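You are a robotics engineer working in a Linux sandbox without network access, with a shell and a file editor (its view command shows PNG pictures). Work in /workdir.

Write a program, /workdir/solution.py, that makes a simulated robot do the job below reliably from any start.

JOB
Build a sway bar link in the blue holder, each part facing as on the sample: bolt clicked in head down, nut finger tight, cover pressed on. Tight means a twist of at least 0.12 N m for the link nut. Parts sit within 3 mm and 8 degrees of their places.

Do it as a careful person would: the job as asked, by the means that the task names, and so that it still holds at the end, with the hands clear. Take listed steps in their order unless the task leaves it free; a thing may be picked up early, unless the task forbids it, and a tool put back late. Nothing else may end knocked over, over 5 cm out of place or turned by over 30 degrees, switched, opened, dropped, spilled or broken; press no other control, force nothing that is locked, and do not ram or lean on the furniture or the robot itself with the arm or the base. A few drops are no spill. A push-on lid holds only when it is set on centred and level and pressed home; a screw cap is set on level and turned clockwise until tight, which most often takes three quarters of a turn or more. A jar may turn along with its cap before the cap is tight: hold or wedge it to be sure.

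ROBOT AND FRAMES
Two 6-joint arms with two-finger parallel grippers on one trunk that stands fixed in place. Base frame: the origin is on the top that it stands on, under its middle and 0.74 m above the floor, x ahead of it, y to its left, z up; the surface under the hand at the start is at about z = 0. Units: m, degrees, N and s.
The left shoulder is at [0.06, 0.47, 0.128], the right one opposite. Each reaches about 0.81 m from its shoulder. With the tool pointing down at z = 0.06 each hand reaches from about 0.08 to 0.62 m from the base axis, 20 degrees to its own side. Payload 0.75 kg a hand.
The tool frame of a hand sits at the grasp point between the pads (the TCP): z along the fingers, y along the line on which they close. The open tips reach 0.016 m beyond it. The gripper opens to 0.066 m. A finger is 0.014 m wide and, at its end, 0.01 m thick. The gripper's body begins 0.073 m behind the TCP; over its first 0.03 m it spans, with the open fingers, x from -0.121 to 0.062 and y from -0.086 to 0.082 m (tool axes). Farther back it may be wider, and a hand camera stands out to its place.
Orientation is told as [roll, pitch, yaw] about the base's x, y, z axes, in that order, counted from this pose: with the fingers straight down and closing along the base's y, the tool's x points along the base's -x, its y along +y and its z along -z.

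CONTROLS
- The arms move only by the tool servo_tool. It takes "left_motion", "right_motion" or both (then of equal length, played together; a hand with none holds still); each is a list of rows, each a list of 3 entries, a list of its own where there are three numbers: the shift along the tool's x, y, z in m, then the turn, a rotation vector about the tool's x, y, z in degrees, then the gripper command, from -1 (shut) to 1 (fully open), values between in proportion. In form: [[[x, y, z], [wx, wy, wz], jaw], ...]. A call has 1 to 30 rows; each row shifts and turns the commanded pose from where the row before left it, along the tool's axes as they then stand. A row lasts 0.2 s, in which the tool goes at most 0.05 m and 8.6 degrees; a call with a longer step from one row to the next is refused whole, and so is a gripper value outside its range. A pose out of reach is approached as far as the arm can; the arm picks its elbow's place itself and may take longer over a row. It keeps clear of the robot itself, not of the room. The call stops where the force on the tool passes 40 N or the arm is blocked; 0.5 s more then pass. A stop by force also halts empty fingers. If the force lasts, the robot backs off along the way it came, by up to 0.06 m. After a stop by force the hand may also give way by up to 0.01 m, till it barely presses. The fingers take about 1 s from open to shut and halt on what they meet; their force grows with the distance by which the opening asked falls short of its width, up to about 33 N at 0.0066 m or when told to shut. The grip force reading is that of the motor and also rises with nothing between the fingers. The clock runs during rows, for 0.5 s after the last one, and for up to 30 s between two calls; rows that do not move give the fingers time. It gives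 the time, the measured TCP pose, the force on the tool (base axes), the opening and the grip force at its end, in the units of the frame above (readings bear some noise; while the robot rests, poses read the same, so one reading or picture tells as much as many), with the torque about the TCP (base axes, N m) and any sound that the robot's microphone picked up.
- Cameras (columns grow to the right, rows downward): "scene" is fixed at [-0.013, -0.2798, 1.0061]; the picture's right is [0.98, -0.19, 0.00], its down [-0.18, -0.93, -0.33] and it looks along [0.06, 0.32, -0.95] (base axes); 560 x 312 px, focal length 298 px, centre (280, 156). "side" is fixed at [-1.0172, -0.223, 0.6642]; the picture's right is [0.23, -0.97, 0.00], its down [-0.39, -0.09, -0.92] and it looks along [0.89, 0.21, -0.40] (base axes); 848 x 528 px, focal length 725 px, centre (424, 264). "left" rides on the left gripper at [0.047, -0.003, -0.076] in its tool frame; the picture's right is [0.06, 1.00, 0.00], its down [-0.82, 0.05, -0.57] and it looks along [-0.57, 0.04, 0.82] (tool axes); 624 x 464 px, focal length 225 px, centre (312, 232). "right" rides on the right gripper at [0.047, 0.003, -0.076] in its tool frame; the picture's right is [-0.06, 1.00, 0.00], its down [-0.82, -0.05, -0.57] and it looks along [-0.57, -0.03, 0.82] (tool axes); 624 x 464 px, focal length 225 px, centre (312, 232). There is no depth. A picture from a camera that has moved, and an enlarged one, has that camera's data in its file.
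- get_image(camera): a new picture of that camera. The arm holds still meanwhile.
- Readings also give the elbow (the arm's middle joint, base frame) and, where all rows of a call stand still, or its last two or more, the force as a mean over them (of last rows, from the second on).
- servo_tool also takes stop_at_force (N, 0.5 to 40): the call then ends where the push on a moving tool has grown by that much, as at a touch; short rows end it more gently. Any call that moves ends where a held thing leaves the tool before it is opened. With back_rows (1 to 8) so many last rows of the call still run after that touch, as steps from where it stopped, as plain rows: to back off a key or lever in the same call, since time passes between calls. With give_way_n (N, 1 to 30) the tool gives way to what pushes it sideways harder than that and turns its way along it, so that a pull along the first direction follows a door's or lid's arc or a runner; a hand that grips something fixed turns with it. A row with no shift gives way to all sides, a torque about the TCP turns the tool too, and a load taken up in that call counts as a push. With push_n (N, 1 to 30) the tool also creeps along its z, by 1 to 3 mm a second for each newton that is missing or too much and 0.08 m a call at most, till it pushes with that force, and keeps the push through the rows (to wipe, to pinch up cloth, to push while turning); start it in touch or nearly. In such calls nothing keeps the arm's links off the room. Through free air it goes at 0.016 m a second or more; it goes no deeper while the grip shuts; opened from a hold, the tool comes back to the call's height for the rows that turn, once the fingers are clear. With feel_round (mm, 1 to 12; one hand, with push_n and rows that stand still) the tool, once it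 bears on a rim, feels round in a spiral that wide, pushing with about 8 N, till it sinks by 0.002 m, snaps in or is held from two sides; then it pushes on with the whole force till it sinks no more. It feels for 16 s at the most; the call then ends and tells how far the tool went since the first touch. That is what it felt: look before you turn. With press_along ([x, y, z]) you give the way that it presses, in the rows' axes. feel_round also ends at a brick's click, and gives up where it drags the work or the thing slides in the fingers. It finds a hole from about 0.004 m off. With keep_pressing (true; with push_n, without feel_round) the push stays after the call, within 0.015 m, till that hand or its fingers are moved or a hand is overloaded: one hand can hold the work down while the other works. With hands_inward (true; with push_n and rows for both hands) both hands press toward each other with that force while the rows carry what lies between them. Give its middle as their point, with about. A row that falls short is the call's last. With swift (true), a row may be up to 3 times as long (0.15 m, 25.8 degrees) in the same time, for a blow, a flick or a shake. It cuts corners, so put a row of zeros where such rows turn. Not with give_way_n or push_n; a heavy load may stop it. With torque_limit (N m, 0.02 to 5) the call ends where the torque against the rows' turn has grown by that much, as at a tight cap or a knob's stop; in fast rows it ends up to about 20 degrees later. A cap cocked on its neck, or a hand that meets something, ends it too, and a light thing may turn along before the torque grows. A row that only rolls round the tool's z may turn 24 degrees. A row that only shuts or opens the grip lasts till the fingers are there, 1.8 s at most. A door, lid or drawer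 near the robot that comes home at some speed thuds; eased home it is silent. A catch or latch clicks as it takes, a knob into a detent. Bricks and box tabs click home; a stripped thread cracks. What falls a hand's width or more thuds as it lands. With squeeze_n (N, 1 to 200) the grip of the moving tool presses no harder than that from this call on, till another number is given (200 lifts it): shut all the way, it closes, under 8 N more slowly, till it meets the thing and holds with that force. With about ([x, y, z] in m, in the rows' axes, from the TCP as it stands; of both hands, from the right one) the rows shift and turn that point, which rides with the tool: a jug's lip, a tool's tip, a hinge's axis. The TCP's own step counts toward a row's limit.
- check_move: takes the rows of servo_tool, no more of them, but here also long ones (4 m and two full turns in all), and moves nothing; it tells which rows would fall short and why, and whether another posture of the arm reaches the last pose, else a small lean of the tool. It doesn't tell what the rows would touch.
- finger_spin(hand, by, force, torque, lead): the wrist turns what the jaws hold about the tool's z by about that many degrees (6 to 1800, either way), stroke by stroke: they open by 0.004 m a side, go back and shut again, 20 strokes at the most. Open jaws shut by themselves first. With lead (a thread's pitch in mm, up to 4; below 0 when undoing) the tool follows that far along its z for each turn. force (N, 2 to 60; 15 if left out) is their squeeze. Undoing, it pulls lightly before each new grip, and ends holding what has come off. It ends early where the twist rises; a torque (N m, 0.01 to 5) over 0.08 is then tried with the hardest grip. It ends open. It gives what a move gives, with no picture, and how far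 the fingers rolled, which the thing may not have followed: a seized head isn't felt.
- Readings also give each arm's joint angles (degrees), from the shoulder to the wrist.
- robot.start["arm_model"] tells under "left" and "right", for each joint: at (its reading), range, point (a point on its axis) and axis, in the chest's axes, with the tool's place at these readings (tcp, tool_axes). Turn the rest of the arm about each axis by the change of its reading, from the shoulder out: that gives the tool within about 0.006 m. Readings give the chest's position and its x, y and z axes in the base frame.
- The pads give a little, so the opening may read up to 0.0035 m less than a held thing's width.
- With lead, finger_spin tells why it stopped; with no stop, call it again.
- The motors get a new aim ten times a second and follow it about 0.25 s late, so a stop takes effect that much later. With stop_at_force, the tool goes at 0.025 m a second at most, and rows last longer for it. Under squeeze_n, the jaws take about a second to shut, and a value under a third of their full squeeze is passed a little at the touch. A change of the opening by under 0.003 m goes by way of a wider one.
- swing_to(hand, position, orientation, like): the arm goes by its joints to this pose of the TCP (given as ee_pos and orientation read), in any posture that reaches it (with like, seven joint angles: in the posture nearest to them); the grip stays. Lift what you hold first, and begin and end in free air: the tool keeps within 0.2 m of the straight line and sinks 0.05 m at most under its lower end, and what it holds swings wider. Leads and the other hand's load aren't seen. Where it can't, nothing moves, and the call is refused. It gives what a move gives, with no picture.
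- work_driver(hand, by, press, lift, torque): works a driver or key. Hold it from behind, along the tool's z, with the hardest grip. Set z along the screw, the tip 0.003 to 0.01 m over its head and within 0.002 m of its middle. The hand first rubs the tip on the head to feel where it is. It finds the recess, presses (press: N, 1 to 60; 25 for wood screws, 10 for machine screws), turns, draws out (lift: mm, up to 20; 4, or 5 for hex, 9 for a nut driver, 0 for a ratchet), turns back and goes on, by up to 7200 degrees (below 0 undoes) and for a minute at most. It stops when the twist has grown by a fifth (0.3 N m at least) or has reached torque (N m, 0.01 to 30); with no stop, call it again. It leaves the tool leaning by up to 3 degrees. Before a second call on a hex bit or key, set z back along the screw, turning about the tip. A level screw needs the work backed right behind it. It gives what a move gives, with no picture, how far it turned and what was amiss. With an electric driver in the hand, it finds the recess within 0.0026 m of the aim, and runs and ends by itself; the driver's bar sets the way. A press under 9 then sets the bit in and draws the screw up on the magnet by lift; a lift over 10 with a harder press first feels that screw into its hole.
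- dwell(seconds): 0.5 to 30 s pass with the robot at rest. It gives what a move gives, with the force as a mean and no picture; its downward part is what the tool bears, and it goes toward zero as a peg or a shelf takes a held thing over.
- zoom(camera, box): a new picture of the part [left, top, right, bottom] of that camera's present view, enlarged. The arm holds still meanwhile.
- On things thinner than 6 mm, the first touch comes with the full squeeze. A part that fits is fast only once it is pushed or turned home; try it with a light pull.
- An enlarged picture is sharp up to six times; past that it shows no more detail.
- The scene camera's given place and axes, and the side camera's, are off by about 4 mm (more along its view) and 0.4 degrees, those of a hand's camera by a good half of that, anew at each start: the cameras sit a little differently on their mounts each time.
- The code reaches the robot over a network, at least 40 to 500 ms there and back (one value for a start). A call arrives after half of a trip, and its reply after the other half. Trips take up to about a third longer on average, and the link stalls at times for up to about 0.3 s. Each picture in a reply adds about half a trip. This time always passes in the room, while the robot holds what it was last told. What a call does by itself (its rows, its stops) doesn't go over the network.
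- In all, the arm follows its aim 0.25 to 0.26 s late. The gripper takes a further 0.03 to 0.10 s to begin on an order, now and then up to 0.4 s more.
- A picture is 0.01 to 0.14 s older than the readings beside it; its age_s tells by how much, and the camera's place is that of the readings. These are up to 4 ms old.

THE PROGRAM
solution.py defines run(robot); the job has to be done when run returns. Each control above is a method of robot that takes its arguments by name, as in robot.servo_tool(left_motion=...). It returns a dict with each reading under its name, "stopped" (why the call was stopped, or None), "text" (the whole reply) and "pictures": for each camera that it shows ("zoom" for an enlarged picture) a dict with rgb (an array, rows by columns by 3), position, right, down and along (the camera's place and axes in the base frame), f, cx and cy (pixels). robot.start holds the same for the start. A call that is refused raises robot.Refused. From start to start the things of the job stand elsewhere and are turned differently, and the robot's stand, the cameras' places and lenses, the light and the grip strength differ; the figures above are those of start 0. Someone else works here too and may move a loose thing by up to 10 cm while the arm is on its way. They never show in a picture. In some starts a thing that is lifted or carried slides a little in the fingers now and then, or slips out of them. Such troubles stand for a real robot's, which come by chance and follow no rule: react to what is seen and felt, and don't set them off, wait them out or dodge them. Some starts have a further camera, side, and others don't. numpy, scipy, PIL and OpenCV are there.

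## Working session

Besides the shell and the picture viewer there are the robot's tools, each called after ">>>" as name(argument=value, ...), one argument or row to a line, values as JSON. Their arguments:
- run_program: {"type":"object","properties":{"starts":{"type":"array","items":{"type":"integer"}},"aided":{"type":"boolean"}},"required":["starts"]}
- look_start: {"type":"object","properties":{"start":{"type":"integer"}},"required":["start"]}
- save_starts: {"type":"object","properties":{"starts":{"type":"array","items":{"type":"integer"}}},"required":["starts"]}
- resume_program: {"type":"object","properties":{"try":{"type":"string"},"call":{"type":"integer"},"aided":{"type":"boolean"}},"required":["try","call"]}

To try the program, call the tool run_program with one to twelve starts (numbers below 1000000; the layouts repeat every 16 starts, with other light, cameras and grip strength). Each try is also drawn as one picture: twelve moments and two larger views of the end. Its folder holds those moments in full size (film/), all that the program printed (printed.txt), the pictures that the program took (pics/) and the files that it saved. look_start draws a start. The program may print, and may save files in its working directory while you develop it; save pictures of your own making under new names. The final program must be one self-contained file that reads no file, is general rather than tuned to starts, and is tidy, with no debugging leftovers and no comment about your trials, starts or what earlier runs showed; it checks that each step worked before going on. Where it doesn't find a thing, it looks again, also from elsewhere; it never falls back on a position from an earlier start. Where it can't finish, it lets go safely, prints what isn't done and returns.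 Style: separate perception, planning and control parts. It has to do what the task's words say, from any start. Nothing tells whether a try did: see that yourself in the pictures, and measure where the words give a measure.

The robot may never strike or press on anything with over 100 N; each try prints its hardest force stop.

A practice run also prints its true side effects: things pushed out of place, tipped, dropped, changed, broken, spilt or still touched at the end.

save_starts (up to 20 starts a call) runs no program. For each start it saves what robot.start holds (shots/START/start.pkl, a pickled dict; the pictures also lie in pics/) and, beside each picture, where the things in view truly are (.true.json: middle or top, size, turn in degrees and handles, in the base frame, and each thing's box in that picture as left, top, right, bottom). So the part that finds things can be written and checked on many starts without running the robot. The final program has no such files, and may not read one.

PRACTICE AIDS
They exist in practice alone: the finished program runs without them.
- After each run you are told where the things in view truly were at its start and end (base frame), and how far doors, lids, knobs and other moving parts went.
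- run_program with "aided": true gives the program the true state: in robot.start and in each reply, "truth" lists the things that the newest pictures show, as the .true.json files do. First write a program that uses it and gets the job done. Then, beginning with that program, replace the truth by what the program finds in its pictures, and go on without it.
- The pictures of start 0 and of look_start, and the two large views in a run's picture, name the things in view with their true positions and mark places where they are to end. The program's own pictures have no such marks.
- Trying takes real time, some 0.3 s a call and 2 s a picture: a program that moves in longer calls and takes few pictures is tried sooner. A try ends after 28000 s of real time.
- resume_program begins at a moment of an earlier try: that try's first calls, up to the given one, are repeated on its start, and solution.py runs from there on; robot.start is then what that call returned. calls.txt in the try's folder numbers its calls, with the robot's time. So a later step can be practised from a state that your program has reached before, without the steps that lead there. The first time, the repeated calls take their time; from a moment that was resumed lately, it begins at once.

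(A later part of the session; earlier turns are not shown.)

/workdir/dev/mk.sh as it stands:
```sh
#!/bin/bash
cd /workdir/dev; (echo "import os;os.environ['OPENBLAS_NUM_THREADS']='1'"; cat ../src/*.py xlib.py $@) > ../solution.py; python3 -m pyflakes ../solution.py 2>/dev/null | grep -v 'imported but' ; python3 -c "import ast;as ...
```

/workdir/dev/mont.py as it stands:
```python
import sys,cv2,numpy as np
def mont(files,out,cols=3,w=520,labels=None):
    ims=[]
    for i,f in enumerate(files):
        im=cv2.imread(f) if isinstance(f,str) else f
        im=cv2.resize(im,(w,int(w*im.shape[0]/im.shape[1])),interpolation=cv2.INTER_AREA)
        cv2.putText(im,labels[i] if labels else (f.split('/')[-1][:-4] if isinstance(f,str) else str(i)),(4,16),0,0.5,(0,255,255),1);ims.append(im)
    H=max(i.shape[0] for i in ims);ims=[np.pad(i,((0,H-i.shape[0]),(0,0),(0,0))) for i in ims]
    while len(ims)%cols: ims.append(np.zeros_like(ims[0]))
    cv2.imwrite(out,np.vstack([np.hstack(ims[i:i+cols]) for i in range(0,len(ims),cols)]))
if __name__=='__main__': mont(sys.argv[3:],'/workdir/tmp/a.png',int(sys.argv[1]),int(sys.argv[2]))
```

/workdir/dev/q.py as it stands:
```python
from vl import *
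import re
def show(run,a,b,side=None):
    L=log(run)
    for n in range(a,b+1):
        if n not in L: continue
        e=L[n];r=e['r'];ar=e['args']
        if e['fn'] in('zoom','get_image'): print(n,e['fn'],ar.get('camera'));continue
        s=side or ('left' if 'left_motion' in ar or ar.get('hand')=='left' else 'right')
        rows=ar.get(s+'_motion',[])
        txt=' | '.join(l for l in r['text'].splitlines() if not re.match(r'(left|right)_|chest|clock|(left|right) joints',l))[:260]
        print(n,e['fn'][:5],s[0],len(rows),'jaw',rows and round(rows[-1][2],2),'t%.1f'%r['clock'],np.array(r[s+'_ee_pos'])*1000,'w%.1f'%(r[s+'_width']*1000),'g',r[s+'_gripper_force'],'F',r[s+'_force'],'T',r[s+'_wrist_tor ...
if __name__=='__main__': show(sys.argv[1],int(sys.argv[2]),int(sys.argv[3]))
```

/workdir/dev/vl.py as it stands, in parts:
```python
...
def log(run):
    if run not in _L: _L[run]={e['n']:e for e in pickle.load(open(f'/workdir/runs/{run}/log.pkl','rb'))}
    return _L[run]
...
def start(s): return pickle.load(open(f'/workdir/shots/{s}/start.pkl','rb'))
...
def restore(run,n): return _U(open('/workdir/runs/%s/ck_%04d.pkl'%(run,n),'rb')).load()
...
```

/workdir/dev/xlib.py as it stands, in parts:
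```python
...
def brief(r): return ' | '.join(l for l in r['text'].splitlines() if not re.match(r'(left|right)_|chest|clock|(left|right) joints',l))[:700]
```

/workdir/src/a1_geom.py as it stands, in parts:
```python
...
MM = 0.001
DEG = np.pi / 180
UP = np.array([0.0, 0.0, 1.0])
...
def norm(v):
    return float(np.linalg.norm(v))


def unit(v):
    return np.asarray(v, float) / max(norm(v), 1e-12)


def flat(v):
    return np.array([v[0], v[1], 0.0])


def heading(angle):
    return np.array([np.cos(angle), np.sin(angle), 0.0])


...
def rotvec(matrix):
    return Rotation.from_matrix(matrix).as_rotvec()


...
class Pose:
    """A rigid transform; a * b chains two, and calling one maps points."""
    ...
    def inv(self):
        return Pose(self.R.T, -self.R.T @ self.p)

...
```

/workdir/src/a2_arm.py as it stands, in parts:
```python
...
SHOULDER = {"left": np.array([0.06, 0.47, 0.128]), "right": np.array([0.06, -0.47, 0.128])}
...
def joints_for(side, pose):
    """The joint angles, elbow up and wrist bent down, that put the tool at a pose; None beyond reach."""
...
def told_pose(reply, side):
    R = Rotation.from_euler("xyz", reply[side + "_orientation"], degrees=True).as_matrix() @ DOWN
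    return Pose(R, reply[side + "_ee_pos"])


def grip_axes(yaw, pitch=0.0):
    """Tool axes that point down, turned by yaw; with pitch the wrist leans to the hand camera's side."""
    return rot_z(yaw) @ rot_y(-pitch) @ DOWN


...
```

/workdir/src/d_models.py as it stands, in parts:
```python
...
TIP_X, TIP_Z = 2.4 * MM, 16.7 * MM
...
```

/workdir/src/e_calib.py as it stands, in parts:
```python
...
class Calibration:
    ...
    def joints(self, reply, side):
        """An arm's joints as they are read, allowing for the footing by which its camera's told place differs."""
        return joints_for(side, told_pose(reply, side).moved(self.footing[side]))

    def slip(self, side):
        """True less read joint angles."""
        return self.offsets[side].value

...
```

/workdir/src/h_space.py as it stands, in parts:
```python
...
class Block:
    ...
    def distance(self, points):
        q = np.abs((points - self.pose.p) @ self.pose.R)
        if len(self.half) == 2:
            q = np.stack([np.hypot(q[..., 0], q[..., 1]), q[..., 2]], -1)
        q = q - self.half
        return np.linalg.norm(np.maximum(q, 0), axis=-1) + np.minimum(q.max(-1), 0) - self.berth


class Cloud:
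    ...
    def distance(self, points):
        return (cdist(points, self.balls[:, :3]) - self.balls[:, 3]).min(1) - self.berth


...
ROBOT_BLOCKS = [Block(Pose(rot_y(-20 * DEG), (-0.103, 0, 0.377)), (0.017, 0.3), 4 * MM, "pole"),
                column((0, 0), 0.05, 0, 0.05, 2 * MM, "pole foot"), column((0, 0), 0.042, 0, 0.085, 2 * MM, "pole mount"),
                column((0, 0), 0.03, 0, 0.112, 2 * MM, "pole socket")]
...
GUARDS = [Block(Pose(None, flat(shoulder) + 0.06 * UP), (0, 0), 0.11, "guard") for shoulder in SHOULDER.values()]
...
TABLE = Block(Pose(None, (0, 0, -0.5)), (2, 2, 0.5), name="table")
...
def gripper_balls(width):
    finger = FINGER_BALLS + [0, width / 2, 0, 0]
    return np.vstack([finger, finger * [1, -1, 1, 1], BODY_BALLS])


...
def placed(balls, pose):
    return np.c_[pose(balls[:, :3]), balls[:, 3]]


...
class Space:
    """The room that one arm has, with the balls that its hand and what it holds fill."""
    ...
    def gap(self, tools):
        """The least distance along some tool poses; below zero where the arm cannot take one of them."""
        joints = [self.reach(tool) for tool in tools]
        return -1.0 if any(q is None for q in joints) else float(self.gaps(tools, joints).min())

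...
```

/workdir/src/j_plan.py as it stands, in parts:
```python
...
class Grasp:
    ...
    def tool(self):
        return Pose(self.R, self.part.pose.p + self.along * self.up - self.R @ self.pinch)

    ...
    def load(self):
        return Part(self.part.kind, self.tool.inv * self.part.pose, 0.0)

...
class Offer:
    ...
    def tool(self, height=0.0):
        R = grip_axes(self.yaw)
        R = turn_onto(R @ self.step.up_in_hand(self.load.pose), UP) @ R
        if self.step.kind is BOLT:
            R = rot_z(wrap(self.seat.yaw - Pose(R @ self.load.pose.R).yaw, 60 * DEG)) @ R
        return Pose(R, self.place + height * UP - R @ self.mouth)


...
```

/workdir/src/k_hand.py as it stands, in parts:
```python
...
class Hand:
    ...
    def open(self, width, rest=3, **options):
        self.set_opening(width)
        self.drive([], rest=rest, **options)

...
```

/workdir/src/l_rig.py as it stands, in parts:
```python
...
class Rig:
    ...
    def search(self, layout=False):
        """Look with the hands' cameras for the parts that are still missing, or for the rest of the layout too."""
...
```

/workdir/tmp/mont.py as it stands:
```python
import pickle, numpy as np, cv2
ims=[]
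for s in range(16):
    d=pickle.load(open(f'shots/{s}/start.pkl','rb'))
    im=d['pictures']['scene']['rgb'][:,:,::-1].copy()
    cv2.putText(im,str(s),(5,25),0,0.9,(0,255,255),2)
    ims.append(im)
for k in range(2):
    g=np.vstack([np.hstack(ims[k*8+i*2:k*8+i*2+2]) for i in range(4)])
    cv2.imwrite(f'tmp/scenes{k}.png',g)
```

```bash
cd /workdir/dev; ls ../runs/037_start82 | grep -v '^im_\|^ck_'; ls ../runs/037_start82/film; python3 mont.py 4 400 ../runs/037_start82/im_0128.png ../runs/037_start82/im_0130.png ../runs/037_start82/im_0132.png ../runs/037_start82/im_0139.png;  sed -n '/^.135. TROUBLE/,+22p' ../runs/037_start82/notes.txt | grep -v seen | cut -c1-200
```

```text
calls.txt
film
film.png
log.pkl
notes.txt
pics
printed.txt
solution.py
start.pkl
00_0s.png
01_36s.png
02_87s.png
03_143s.png
04_208s.png
05_282s.png
06_434s.png
07_600s.png
08_744s.png
09_869s.png
10_1071s.png
11_1206s.png
[135] TROUBLE the left arm was stopped: stopped in row 7 (left hand): the force on the tool passed its limit at 44 N (the readings are from after the stop); the commanded pose is now the measured one
[148] sample 0.9229811 2.4808793 [ 0.33 -0.04] [ 0.34 -0.04  0.  ] 0.6182043973423537
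[148] TAKE bushing None left cost 3.0 clearance 7 bite 7.0 axis [-0.18 -0.09 -0.98]
[150] refit bushing 0.69 [-0.13  0.15  0.07 -0.1   0.04 -0.03] [155.11 320.58  13.02]
[152] refit bushing 0.62 [-0.09 -0.04  0.01  0.09 -0.02 -0.  ] [155.02 320.55  13.04]
[152] settled 0 [-0.68  0.65  0.06] 0.94 [0.28 0.3  0.25]
[153] settled 0 [-0.47  0.59 -0.02] 0.72 [0.5  0.32 0.41]
[154] gripped 27.3 [-0.13 -0.05 -1.44]
[156] load 0.62 [-0.02  0.06 -0.36  0.09 -0.14  0.15] [1.87 0.06 7.9 ] [ 49.64  -0.11 -28.6 ]
[156] OFFER left cost 1.6 [-62.46  33.26  65.93 -50.03 116.1  -60.7 ]
[156] CHECKPOINT held bushing t=289
[158] load 0.74 [-0.13  0.01  0.09 -0.06  0.48 -0.1 ] [1.74 0.07 7.99] [ 49.4   -0.22 -29.02]
[159] sight 0.67 193 [-1.07  2.52 -0.95 -0.26  0.33 -0.  ] [116.8   50.95 173.05]
[162] settled 2 [ 0.2  -0.07  0.17] 0.29 [-0.49 -0.9   0.33]
[163] load 0.75 [ 0.04 -0.   -0.07 -0.   -0.01 -0.  ] [1.78 0.07 7.92] [ 49.41  -0.22 -29.01]
[166] settled 3 [-0.17 -0.94 -1.29] 0.78 [-0.39 -0.6   0.54]
[167] load 0.75 [ 0.01 -0.    0.    0.01  0.04  0.02] [1.79 0.07 7.92] [ 49.39  -0.2  -29.05][ WARN:0@0.066] global loadsave.cpp:275 findDecoder imread_('../runs/037_start82/im_0139.png'): can't open/read file: check file path/integrity
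Traceback (most recent call last):
  File "/workdir/dev/mont.py", line 11, in <module>
    if __name__=='__main__': mont(sys.argv[3:],'/workdir/tmp/a.png',int(sys.argv[1]),int(sys.argv[2]))
                             ~~~~^^^^^^^^^^^^^^^^^^^^^^^^^^^^^^^^^^^^^^^^^^^^^^^^^^^^^^^^^^^^^^^^^^^^^
  File "/workdir/dev/mont.py", line 6, in mont
    im=cv2.resize(im,(w,int(w*im.shape[0]/im.shape[1])),interpolation=cv2.INTER_AREA)
                              ^^^^^^^^
AttributeError: 'NoneType' object has no attribute 'shape'
```

View /workdir/tmp/a.png

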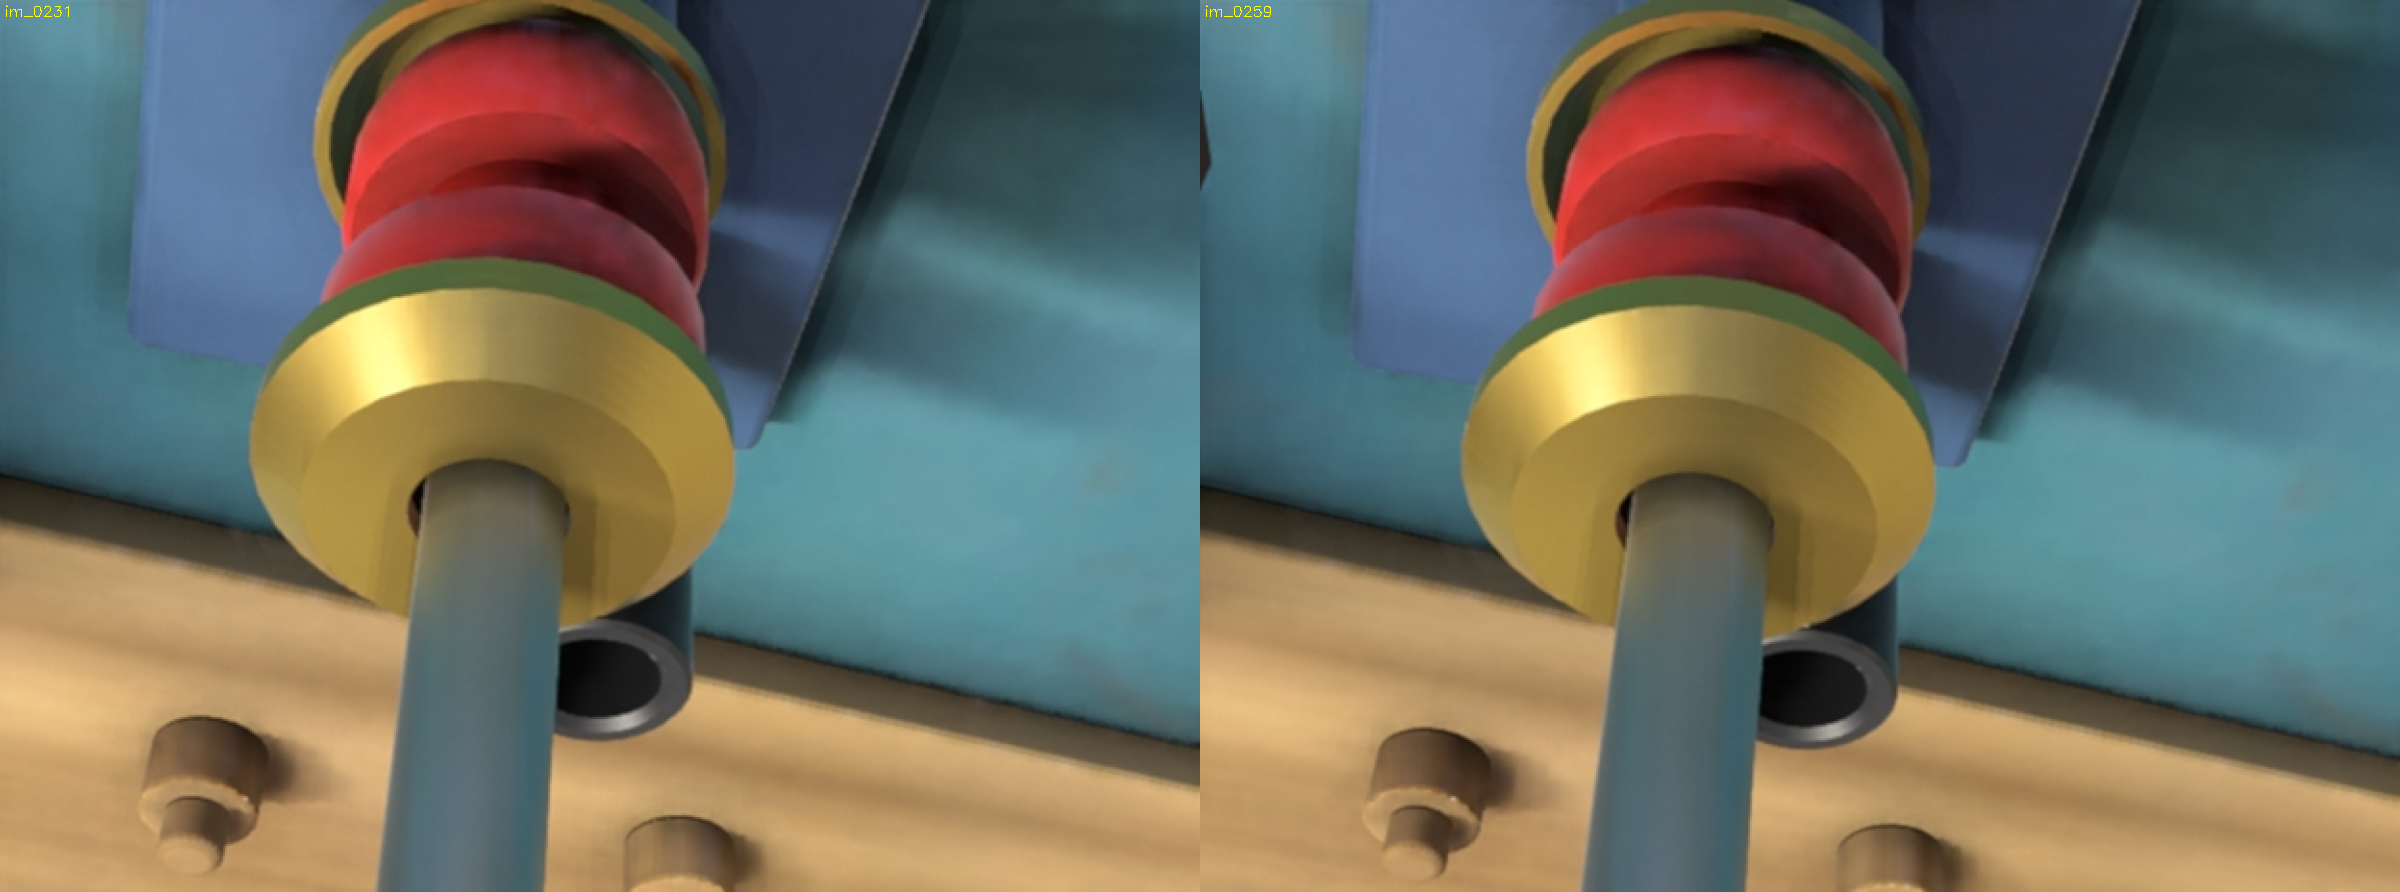

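```bash
cd /workdir/dev; python3 q.py 037_start82 151 155; python3 - <<'E'
from vl import *
L=log('037_start82')
rig=restore('037_start82',126).rig
for n in (134,135,151,153):
    r=L[n]['r'];q=rig.calibration.joints(r,'left');t=rig.calibration.tool('left',q)
    tips=t([(x,y*r['left_width']/2,TIP_Z) for x in (-3.5*MM,8*MM) for y in (-1,1)])
    print(n,r['left_joint angles'],r['left_orientation'],t.p*1000,tips[:,2]*1000)
for n in (135,153):
    print(np.array([m[0]+m[1] for m in L[n]['args']['left_motion']])*[1000,1000,1000,1,1,1])
print(rig.calibration.slip('left')/DEG)
E
```

```text
151 servo l 7 jaw 0.24 t282.4 [160.5 314.7  44.7] w41.3 g 0.1 F [1.4, 0.7, 7.8] T -0.12 q6 -63.1  
152 zoom left
153 servo l 6 jaw 0.24 t284.8 [156.5 313.7  23.1] w41.3 g 0.0 F [1.7, 0.1, 7.8] T -0.12 q6 -64.4  
154 servo l 4 jaw -1.0 t286.7 [155.9 314.2  21.6] w27.3 g 33.1 F [-4.2, 3.1, 3.4] T 0.03 q6 -64.4  
155 servo l 10 jaw -1.0 t289.4 [152.7 314.5  54.6] w27.3 g 32.9 F [1.4, -0.6, -12.4] T 0.12 q6 -60.3  
134 [42.3, -19.9, 0.0, 149.7, 16.9, 53.3, -64.2] [-9.7, -9.7, -95.0] [161.01 321.82  43.96] [31.37 24.8  29.87 23.29]
135 [43.8, -16.5, 0.0, 151.7, 17.5, 48.3, -63.9] [-9.9, -8.8, -94.7] [156.23 321.63  24.99] [12.29  5.83 10.92  4.47]
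151 [43.1, -19.8, 0.0, 149.4, 16.2, 53.2, -63.1] [-9.2, -9.3, -95.4] [161.39 320.57  44.49] [31.75 25.36 30.33 23.94]
153 [44.4, -16.2, 0.0, 151.9, 17.6, 46.9, -64.4] [-9.0, -9.3, -95.6] [156.82 318.94  22.82] [10.06  3.74  8.6   2.27]
[[ 2.36 -1.27  3.11  0.63  0.56 -0.25]
 [ 0.21  0.01  3.63 -0.04  0.11  0.  ]
 [ 0.26 -0.04  3.61 -0.04  0.11  0.  ]
 [ 0.31 -0.09  3.59 -0.05  0.12  0.  ]
 [ 0.18  0.    3.63 -0.04  0.1   0.  ]
 [ 0.24 -0.04  3.61 -0.04  0.11  0.  ]
 [ 0.29 -0.09  3.58 -0.05  0.12  0.  ]]
[[-0.2   0.21  0.37 -0.19 -0.09  0.27]
 [ 0.54 -0.1   5.27  0.05  0.08 -0.14]
 [ 0.66 -0.18  5.22  0.04  0.1  -0.15]
 [ 0.34 -0.04  3.51  0.03  0.06 -0.09]
 [ 0.4  -0.08  3.49  0.03  0.06 -0.09]
 [ 0.46 -0.11  3.47  0.02  0.07 -0.09]]
[-0.78  0.51 -0.66  2.9   1.58  1.31]
```

```bash
cd /workdir/dev; cat > z1.py <<'E'
def main(robot):
    print(brief(robot.start), robot.start['left_ee_pos'], robot.start['left_width'])
    robot.get_image(camera='left')
    robot.get_image(camera='scene')
    robot.zoom(camera='scene',box=[210,20,400,140])
    try: robot.zoom(camera='side',box=[100,150,400,400])
    except Exception as e: print(e)
E
./mk.sh z1.py; sed -n '133,137p' ../runs/037_start82/calls.txt | cut -c1-150
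```

```text
133 256.2 s servo_tool
134 257.2 s servo_tool
135 259.5 s servo_tool
136 262.3 s servo_tool
137 263.1 s swing_to
```

>>> resume_program(
  try="037_start82",
  call=135,
)

```text
start 82: the program ran to its end; ended at 258 s after 4 calls; force stops 0; side effects: none; picture: runs/038_start82/film.png
truly, at the start (base frame, m): dished washer middle [0.22, 0.199, 0.023], turned -91.0 degrees; red bushing middle [0.158, 0.321, 0.013], turned -36.0 degrees; red bushing middle [0.025, -0.16, 0.029], turned -89.0 degrees; dished washer middle [0.157, -0.222, 0.018], turned -89.0 degrees; black spacer middle [0.201, 0.361, 0.028], turned -152.0 degrees; dished washer middle [0.09, -0.158, 0.023], turned -89.0 degrees; red bushing middle [0.252, 0.042, 0.01], turned 127.0 degrees; red bushing middle [0.285, 0.198, 0.029], turned -91.0 degrees; dished washer middle [0.156, 0.266, 0.018], turned -91.0 degrees; long link bolt middle [0.286, 0.263, 0.091], turned -91.0 degrees; link nut middle [0.027, -0.225, 0.023], turned -89.0 degrees; yellow nut cover middle [0.149, 0.029, 0.017], turned -130.0 degrees; sample link middle [0.34, -0.04, 0.094], turned -90.0 degrees; sample sign middle [0.34, -0.165, 0.023], turned -90.0 degrees; bolt board middle [0.221, 0.234, 0.017], turned -91.0 degrees; nut board middle [0.091, -0.193, 0.013], turned -89.0 degrees
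truly, at the end (base frame, m): dished washer middle [0.12, 0.05, 0.033], turned -111.0 degrees; red bushing middle [0.158, 0.321, 0.013], turned -36.0 degrees; red bushing middle [0.025, -0.16, 0.029], turned -89.0 degrees; dished washer middle [0.157, -0.222, 0.018], turned -89.0 degrees; black spacer middle [0.201, 0.361, 0.028], turned -152.0 degrees; dished washer middle [0.09, -0.158, 0.023], turned -89.0 degrees; red bushing middle [0.252, 0.042, 0.01], turned 127.0 degrees; red bushing middle [0.285, 0.198, 0.029], turned -91.0 degrees; dished washer middle [0.156, 0.266, 0.018], turned -91.0 degrees; long link bolt middle [0.12, 0.05, 0.104], turned -151.0 degrees; link nut middle [0.027, -0.225, 0.023], turned -89.0 degrees; yellow nut cover middle [0.149, 0.029, 0.017], turned -130.0 degrees; bolt board middle [0.22, 0.235, 0.017], turned -91.0 degrees; washer fluid jug middle [0.54, -0.42, 0.135], turned -82.0 degrees; grease tube middle [0.54, 0.41, 0.075], turned -96.0 degrees; sample link middle [0.34, -0.04, 0.094], turned -90.0 degrees
 [0.156, 0.314, 0.0231] 0.0406
```

```bash
cd /workdir/dev; cat > z2.py <<'E'
def main(robot):
    rng=np.random.default_rng(1);out=[]
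    cur=told_pose(robot.start,'right');sp=Space('right',[TABLE],gripper_balls(0.04))
    k=0
    while k<400:
        az=rng.uniform(20,100)*DEG;r=rng.uniform(0.11,0.21);z=rng.uniform(0.015,0.05)
        R=grip_axes(az+rng.uniform(-165,165)*DEG,rng.choice([0,10,10,20,-15,30,-30,45,-45])*DEG)
        goal=Pose(R,flat(SHOULDER['right'])+r*heading(az)+z*UP)
        far=Pose(R,flat(SHOULDER['right'])+0.27*heading(az)+(z+0.04)*UP)
        if sp.gap([goal,far])<0: continue
        k+=1
        mid=Pose(grip_axes(az),flat(SHOULDER['right'])+0.3*heading(az)+0.15*UP)
        ps=[cur,mid,far,goal];ms=[a.inv*b for a,b in zip(ps,ps[1:])]
        try: t=robot.check_move(right_motion=[[m.p.tolist(),(rotvec(m.R)/DEG).tolist(),0.2] for m in ms])['text']
        except Exception as e: t='EXC '+str(e)
        out.append((far.R,far.p,goal.p,t))
    pickle.dump(out,open('cm.pkl','wb'))
E
./mk.sh z2.py
```

```text
(no output)
```

>>> run_program(
  starts=[0],
)

```text
start 0: the program ran to its end; ended at 136 s after 400 calls; force stops 0; side effects: none; picture: runs/039_start0/film.png
truly, at the start (base frame, m): dished washer middle [0.058, 0.124, 0.023], turned -73.0 degrees; red bushing middle [-0.071, 0.221, 0.014], turned -158.0 degrees; red bushing middle [0.008, -0.259, 0.029], turned -66.0 degrees; dished washer middle [0.153, -0.267, 0.018], turned -66.0 degrees; black spacer middle [0.097, -0.028, 0.036], turned 175.0 degrees; dished washer middle [0.068, -0.233, 0.023], turned -66.0 degrees; red bushing middle [0.056, -0.181, 0.01], turned 121.0 degrees; red bushing middle [0.12, 0.143, 0.029], turned -73.0 degrees; dished washer middle [-0.023, 0.167, 0.018], turned -73.0 degrees; long link bolt middle [0.101, 0.205, 0.091], turned -73.0 degrees; link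 nut middle [0.034, -0.319, 0.023], turned -66.0 degrees; yellow nut cover middle [0.074, -0.344, 0.018], turned -62.0 degrees; sample link middle [0.29, -0.14, 0.094], turned -90.0 degrees; sample sign middle [0.29, -0.265, 0.023], turned -90.0 degrees; bolt board middle [0.048, 0.158, 0.017], turned -73.0 degrees; washer fluid jug middle [0.49, -0.52, 0.135], turned -82.0 degrees
truly, at the end (base frame, m): dished washer middle [0.058, 0.124, 0.023], turned -73.0 degrees; red bushing middle [-0.071, 0.221, 0.014], turned -158.0 degrees; red bushing middle [0.008, -0.259, 0.029], turned -66.0 degrees; dished washer middle [0.153, -0.267, 0.018], turned -66.0 degrees; black spacer middle [0.097, -0.028, 0.036], turned 175.0 degrees; dished washer middle [0.068, -0.233, 0.023], turned -66.0 degrees; red bushing middle [0.056, -0.181, 0.01], turned 121.0 degrees; red bushing middle [0.12, 0.143, 0.029], turned -73.0 degrees; dished washer middle [-0.023, 0.167, 0.018], turned -73.0 degrees; long link bolt middle [0.101, 0.205, 0.091], turned -73.0 degrees; link nut middle [0.034, -0.319, 0.023], turned -66.0 degrees; yellow nut cover middle [0.074, -0.344, 0.018], turned -62.0 degrees; sample link middle [0.29, -0.14, 0.094], turned -90.0 degrees; sample sign middle [0.29, -0.265, 0.023], turned -90.0 degrees; bolt board middle [0.048, 0.158, 0.017], turned -73.0 degrees; washer fluid jug middle [0.49, -0.52, 0.135], turned -82.0 degrees
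```

```bash
cd /workdir/dev; python3 - <<'E'
import pickle,re,collections
o=pickle.load(open('/workdir/runs/039_start0/cm.pkl','rb'))
c=collections.Counter(re.sub(r'[\d.]+','#',t[3])[:330] for t in o)
for k,v in c.most_common(6): print(v,k)
E
```

```text
174 every row is in reach
141 right hand would fall short: row # (row #: the arm would meet the robot's body; short by # m and # degrees; no clear posture reaches the last pose from here)
24 right hand would fall short: row # (row #: the arm would meet the robot's body; short by # m and # degrees; no clear posture reaches the last pose from here; it does with the tool turned by [-#, #, -#] degrees about the base axes)
21 right hand would fall short: row # (row #: the arm would meet the robot's body; short by # m and # degrees; no clear posture reaches the last pose from here; it does with the tool turned by [-#, -#, #] degrees about the base axes)
20 right hand would fall short: row # (row #: the arm would meet the robot's body; short by # m and # degrees; no clear posture reaches the last pose from here; it does with the tool turned by [-#, #, #] degrees about the base axes)
14 right hand would fall short: row # (row #: the arm would meet the robot's body; short by # m and # degrees; no clear posture reaches the last pose from here; it does with the tool turned by [-#, -#, -#] degrees about the base axes)
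```

```bash
cd /workdir/dev; cat > cm.py <<'E'
from vl import *
import re
from scipy.optimize import least_squares
o=pickle.load(open('/workdir/runs/039_start0/cm.pkl','rb'))
B=[];F=[]
for R,far,goal,t in o:
    m=re.search(r'short: row (\d).*?short by ([\d.]+) m',t)
    if not m: F.append(Pose(R,goal))
    elif m.group(1)=='3' and 'body' in t:
        d=float(m.group(2))
        if d<norm(far-goal)-0.005: B.append(Pose(R,goal+d*unit(far-goal)))
    else: print(t[:100])
print(len(B),len(F))
S=flat(SHOULDER['right']);balls=gripper_balls(0.04)
def cur(p):
    b=placed(balls,p);return min((k.distance(b[:,:3])-b[:,3]).min() for k in GUARDS+ROBOT_BLOCKS)
print('boundary gaps',np.percentile([cur(p)*1000 for p in B],[0,10,50,75,90,97,100]))
print('free gaps',np.percentile([cur(p)*1000 for p in F],[0,10,50,90]))
g=np.array([cur(p) for p in B])
for i in np.argsort(-g)[:22]:
    p=B[i];q=joints_for('right',p);print(round(g[i]*1000),'r %.0f z %.0f'%(norm(flat(p.p-S))*1000,p.p[2]*1000),q/DEG,'S in tool',p.inv(S+0.06*UP)*1000)
E
python3 cm.py
```

```text
right hand would fall short: row 2 (row 2: the arm would meet the robot's body; short by 0.004 m and
225 174
boundary gaps [-35.39 -18.34  -2.39   4.2   11.62  16.13  22.54]
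free gaps [-36.01  -6.92  16.65  54.95]
23 r 161 z 56 [   7.09    1.41  138.37   22.66   81.07 -159.41] S in tool [-58.21 140.25  52.75]
21 r 160 z 39 [ 63.85   4.53 139.17 -22.71  77.54 161.14] S in tool [ -70.69 -138.96   41.52]
19 r 157 z 55 [ 24.16   2.46 137.41  19.99  81.93  18.16] S in tool [  68.95 -127.18   61.32]
19 r 163 z 57 [  17.12  -16.3   145.     14.42   67.07 -145.38] S in tool [-81.05 138.85  26.75]
17 r 162 z 51 [ 71.01  -9.95 144.21 -20.73  70.28 -30.47] S in tool [ 60.92 147.74  25.29]
17 r 164 z 51 [ 65.99 -15.61 146.06 -15.6   64.74 143.26] S in tool [ -74.43 -145.69   17.14]
16 r 156 z 53 [100.08  -9.1  142.92 -17.21  72.44 154.72] S in tool [ -79.92 -128.56   38.04]
16 r 161 z 34 [  6.03  -5.77 144.59  19.84  66.77  26.55] S in tool [  80.05 -141.35   15.9 ]
16 r 168 z 51 [ 21.1  -18.08 146.9   12.87  61.71  42.08] S in tool [  76.86 -149.41   10.94]
15 r 153 z 39 [103.53  -5.68 143.12 -14.9   70.01 159.64] S in tool [-100.51 -112.38   33.22]
14 r 156 z 43 [ 65.67  -7.67 143.97 -18.08  69.8  -25.39] S in tool [ 81.06 131.76  27.66]
14 r 164 z 33 [115.1   -5.92 144.91 -21.2   65.97 151.66] S in tool [ -73.3  -148.75   11.4 ]
14 r 160 z 20 [ 39.24 -11.49 149.05  -9.93  55.47 -26.72] S in tool [122.87 110.34  -8.95]
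14 r 149 z 55 [ 47.44  -8.14 141.49 -12.12  74.81 -17.78] S in tool [102.03  95.06  52.6 ]
14 r 166 z 47 [ 44.18 -17.69 147.48  12.75  60.95  40.93] S in tool [  79.72 -146.16    7.93]
13 r 147 z 50 [  41.08  -14.91  145.6     8.28   68.04 -161.38] S in tool [-119.06   81.17   32.66]
13 r 146 z 40 [ 36.43   6.67 135.69 -11.    81.73  -9.49] S in tool [102.97  74.02  75.1 ]
13 r 147 z 29 [  49.26    6.51  139.65   18.57   76.51 -165.47] S in tool [-87.56 113.99  43.63]
13 r 167 z 37 [ 22.09  -6.99 145.1   22.61  65.98  30.89] S in tool [  62.58 -156.55    9.29]
12 r 161 z 38 [ 35.82 -18.6  149.68  -7.15  57.14 147.29] S in tool [-116.71 -112.54   -2.23]
12 r 173 z 52 [ 21.6  -18.89 147.22  14.56  60.6   49.62] S in tool [  52.27 -164.62    5.88]
12 r 210 z 25 [ 65.58 -21.42 161.91 -51.11  31.92  97.92] S in tool [ 136.05 -112.57 -119.38]
```

```bash
cd /workdir/dev; cat >> cm.py <<'E'
print()
def feat(p,x):
    lo=np.array([x[0],-x[2],x[3]]);hi=np.array([x[1],x[2],x[4]])
    pts=S+np.linspace(x[5],x[6],12)[:,None]*UP
    l=p.inv(pts);return np.linalg.norm(np.maximum(np.maximum(lo-l,l-hi),0),axis=1).min()
x0=np.array([-0.121,0.062,0.086,-0.103,-0.073,0,0.13])
f=np.array([feat(p,x0) for p in B]);print(np.percentile(f*1000,[0,10,50,75,90,97,100]))
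r=least_squares(lambda x:[feat(p,x)-x[7] for p in B]+list(0.05*(x[:7]-x0)),np.r_[x0,0.07],loss='soft_l1',f_scale=0.002);print(r.x*1000)
f=np.array([feat(p,r.x) for p in B]);print(np.percentile(f*1000,[0,10,50,75,90,97,100]))
ff=np.array([feat(p,r.x) for p in F]);print(np.percentile(ff*1000,[0,10,50,75]))
for i in np.argsort(-f)[:8]:
    p=B[i];q=joints_for('right',p);print(round(f[i]*1000),round(g[i]*1000),'r %.0f z %.0f'%(norm(flat(p.p-S))*1000,p.p[2]*1000),q/DEG,'S in tool',p.inv(S+0.06*UP)*1000)
E
python3 cm.py | tail -13
```

```text
[  0.    43.49  72.3   83.86  87.95 104.32 138.26]
[  -4.53    0.07   35.23 -169.08  -27.67   -8.92   88.15  137.46]
[117.08 129.85 137.42 141.   146.87 161.53 173.09]
[116.75 137.45 159.48 175.75]
173 8 r 260 z 81 [ 18.38 -26.83 158.71  68.75  32.88  78.93] S in tool [-184.46 -100.96 -154.62]
167 9 r 249 z 80 [ 25.87 -26.31 158.54  65.76  40.89  72.71] S in tool [-168.37 -120.33 -139.43]
167 9 r 251 z 78 [113.32 -25.63 158.73 -67.36  39.21 -72.37] S in tool [-169.71  117.95 -144.2 ]
166 -32 r 194 z 47 [ 101.57  -29.56  156.13   -8.13   39.62 -153.96] S in tool [-177.51   50.44  -61.34]
164 4 r 199 z 27 [ 35.91 -27.46 161.03  -9.1   27.13  19.57] S in tool [174.1  -27.8  -98.25]
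164 7 r 216 z 45 [139.29  -5.8  150.91 -51.79  61.   140.53] S in tool [  56.03 -194.92  -76.95]
163 7 r 203 z 37 [135.35  -0.75 147.22 -44.16  65.42 147.03] S in tool [  14.41 -198.28  -46.27]
161 4 r 251 z 71 [ 57.77 -24.85 160.2  -71.06  36.61 -70.06] S in tool [-166.55  110.72 -151.54]
```

```bash
cd /workdir/runs; grep -m1 -B16 -A3 'TROUBLE' 037_start84/notes.txt | cut -c1-150; grep -h 'pressed' 037_start*/notes.txt | cut -c1-60 | awk '{printf "%s; ", $0}' | sed 's/pressed//g; s/  */ /g' | cut -c1-3000; python3 - <<'E'
import pickle,re
o=pickle.load(open('/workdir/runs/039_start0/cm.pkl','rb'))
print([t[3] for t in o if 'row 2' in t[3]])
E
```

```text
[142] load 0.61 [-0.05  0.    0.14  0.07 -0.08 -0.01] [ 2.04 -0.14  9.96] [ -9.74   0.21 -56.46]
[143] sight 0.65 186 [ 0.58  0.7   0.26 -0.27  0.17  0.01] [131.96   1.46 174.26]
[146] settled 2 [-0.37  0.08  0.95] 0.41 [ 0.48  0.26 -0.11]
[147] load 0.62 [ 0.02 -0.   -0.02  0.    0.04 -0.  ] [ 2.06 -0.14  9.94] [ -9.77   0.22 -56.46]
[148] settled 1 [ 0.07 -0.12 -1.19] 0.28 [ 0.08  0.16 -0.14]
[149] load 0.62 [-0.   -0.01 -0.    0.01 -0.01 -0.  ] [ 2.06 -0.15  9.94] [ -9.77   0.22 -56.46]
[150] settled 1 [ 0.39  0.59 -1.67] 0.5 [ 0.37  0.1  -0.14]
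[151] load 0.62 [ 0.    0.   -0.   -0.01 -0.    0.  ] [ 2.07 -0.14  9.93] [ -9.77   0.22 -56.46]
[156] settled 5 [0.09 0.32 0.24] 0.36 [ 0.78  0.09 -0.13]
[157] load 0.62 [-0.    0.    0.   -0.01 -0.    0.  ] [ 2.06 -0.14  9.94] [ -9.77   0.21 -56.46]
[158] sunk [ 0.43  0.94 -2.16]
[159] pressed 6 [ 0.33  1.04 -2.26] [ -2.5 -12.8   2.2]
[160] pressed 7 [ 0.21  1.28 -2.66] [ -3.1 -18.4  -0.6]
[161] pressed 9 [-0.31  1.56 -7.18] [ -3.9 -15.    0.1]
[162]    unsure 0.28
[162] load 0.36 [ 0.2  -0.11 -0.16 -0.11 15.37  0.04] [ 2.26 -0.25  9.78] [-24.38   0.1  -51.85]
[162] TROUBLE the bushing has turned in the fingers
[163] OFFER right cost 0.7 [81.67  6.06 90.29 -0.72 58.47  1.91]
[163] CHECKPOINT held bushing t=341
[165]    unsure 0.33
[92] 7 [-0.31 0.22 -5.18] [-2.1 7. 4.5]; [93] 10 [-1.21 0.9 -6.36] [-1.6 6.3 10.2]; [117] 6 [ 0.34 -0.34 -11. ] [-1.7 9.7 -1.9]; [172] 6 [ 0.86 -0.45 -11.84] [-4.7 10.2 1.1]; [207] 6 [ 0.25 -0.67 -8.77] [-1.9 10.8 0.4]; [240] 6 [ 0.35 -1.2 -7.93] [-1.3 11.8 0.6]; [274] 6 [ 0.64 0.46 -9.09] [-1. 7.1 -1.3]; [336] 6 [-0.07 -0.35 -8.78] [-0.1 3. 3.8]; [373] 6 [-0.26 0.4 -6.94] [ -3.7 -11.6 -2.3]; [374] 7 [ -0.44 0.7 -11.58] [ -2.6 -15.8 -3.5]; [692] 6 [ 0.14 0.17 -8.75] [-4.8 21.7 3.2]; [93] 7 [ 0.19 -1.19 -6.24] [-1.8 -6.3 10. ]; [121] 6 [ 0.37 0.49 -9.04] [-2.3 -4.2 5.1]; [159] 6 [ 0.33 1.04 -2.26] [ -2.5 -12.8 2.2]; [160] 7 [ 0.21 1.28 -2.66] [ -3.1 -18.4 -0.6]; [161] 9 [-0.31 1.56 -7.18] [ -3.9 -15. 0.1]; [198] 6 [-0.1 0.48 -6.6 ] [ -1.2 -10.5 0.4]; [199] 7 [ -0.11 0.44 -10.85] [ 0.2 -6.4 4.7]; [268] 6 [ 0.16 0.42 -13.69] [ -3.4 -15.9 -7. ]; [306] 6 [-0.87 0.34 -9.53] [-0.2 -0.6 5.7]; [348] 6 [ 0.28 0.91 -9.17] [-2.3 -5.7 3.9]; [425] 6 [-0.24 0.4 -9.46] [ -2.4 -13.3 -2. ]; [538] 6 [-0.66 -1.95 -9.66] [-0.8 4.4 1.7]; [849] 6 [-0.68 -0.29 -9.65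] [ -6.4 -18.2 -0.6]; [107] 7 [-1.02 0.61 -4.8 ] [-1.7 9.5 2.3]; [108] 10 [-1.01 0.95 -5.89] [-1.3 13.8 2.9]; [136] 6 [ 0.12 1.78 -11.05] [-1.1 -4.1 3.2]; [172] 6 [ -0.03 0.4 -11.92] [-0.5 -5.2 1.6]; [203] 6 [ 0.24 0.49 -8.15] [-1.8 1. 7.6]; [271] 6 [ 1.58 0.19 -9.53] [-0.9 -5. 4.1]; [330] 6 [-0.04 -0.76 -4.82] [ 1.6 -1.3 9.3]; [331] 7 [ 0.32 -0.78 -10.88] [-1.9 19.1 -4.5]; [358] 6 [-0.05 0.58 -9.57] [-1. -6.1 5.3]; [387] 6 [-0.06 0.85 -5.45] [-1.1 -6.6 4.8]; [388] 7 [ 0.11 1.03 -11.06] [ -3.2 -18.5 -1.8]; [658] 6 [ 0.03 1.53 -8.55] [ -0.5 -12.8 2.1]; [146] 7 [-1.92 -0.32 -7.42] [ 0.1 -9.8 15.6]; [175] 6 [-0.02 0.3 -5.95] [0.1 2.1 5.5]; [176] 7 [ 0.09 -0.15 -9.02] [ 0.4 -1.2 2.8]; [211] 6 [ -0.37 0.44 -11.18] [ -0.2 -17.3 -2.3]; [280] 6 [-0.3 0.79 -9.38] [-1.4 8.4 -0.5]; [379] 6 [ 0.09 -0.63 -11.1 ] [-0.7 4.5 3.2]; [81] 7 [-1.25 0.99 -5.65] [-0.7 12.1 0.4]; [82] 10 [-0.53 1.1 -6.65] [ 1.9 -5.7 15.8]; [113] 6 [-0.31 0.53 -8.71] [-1. -2.2 2.6]; [147] 6 [ 0.31 0.7 -8.99] [-2.1 -9.2 1.2]; [250] 6 [-0.19 0.29 -9.89] [ 0.8 -3.6 3.6]; [281] 6 [ 0.01 1.18 -9.63] [-0.8 -7. 4.7]; [339] 6 [ 0.13 -0.59 -2.79] [-1.8 15.8 3.6]; [340] 7 [ 0.13 -0.68 -2.79] [-0.3 13.8 5.5]; [341] 9 [ 0.14 -0.78 -2.69] [-1.7 11.6 10.5]; [348] 6 [-0.6 -0.46 -3.01] [-0.8 15.6 2.1]; [349] 7 [-0.61 -0.53 -3.02] [-1.2 14.2 5.9]; [350] 9 [-0.57 -0.47 -3.06] [-0.7 18. 3.4]; [361] 6 [ -0.66 0.03 -10.46] [0.3 7.3 2.9]; [389] 6 [-0.2 0.58 -8.15] [-0.6 -3.5 7. ]; [418] 6 [ 0.75 0.41 -9.61] [ 0.2 -1. 4.5]; [76] 7 [ 0.23 1.55 -5.42] [-1.3 6.6 7.2]; [105] 6 [ 0.29 -1.13 -8.56] [-0.3 2.4 7.1]; [168] 6 [ 0.09 -0.85 -11.68] [ 0.1 -1.3 6.5]; [238] 6 [-0.29 -0.16 -6.02] [-1.1 8. 0.9]; [239] 7 [-0.31 0.16 -9.5 ] [0. 2.8 5.4]; [279] 6 [-0.72 0.72 -5.89] [ -0.7 -11.9 0.5]; [280] 7 [ -0.81 1.21 -10.62] [ -0.8 -13.4 -0.9]; [344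] 6 [ 0.22 -0.18 -7.04] [-0.8 8.5 7.2]; [381] 6 [ 0.19 -0.98 -7.84] [-1.2 7.2 2.4]; [705] 6 [ 0.23 -1.07 -8.7 ] [-1.1 4.3 3.7]; [95] 7 [-0.66
["right hand would fall short: row 2 (row 2: the arm would meet the robot's body; short by 0.004 m and 2.0 degrees; another posture of the arm reaches the last pose)"]
```

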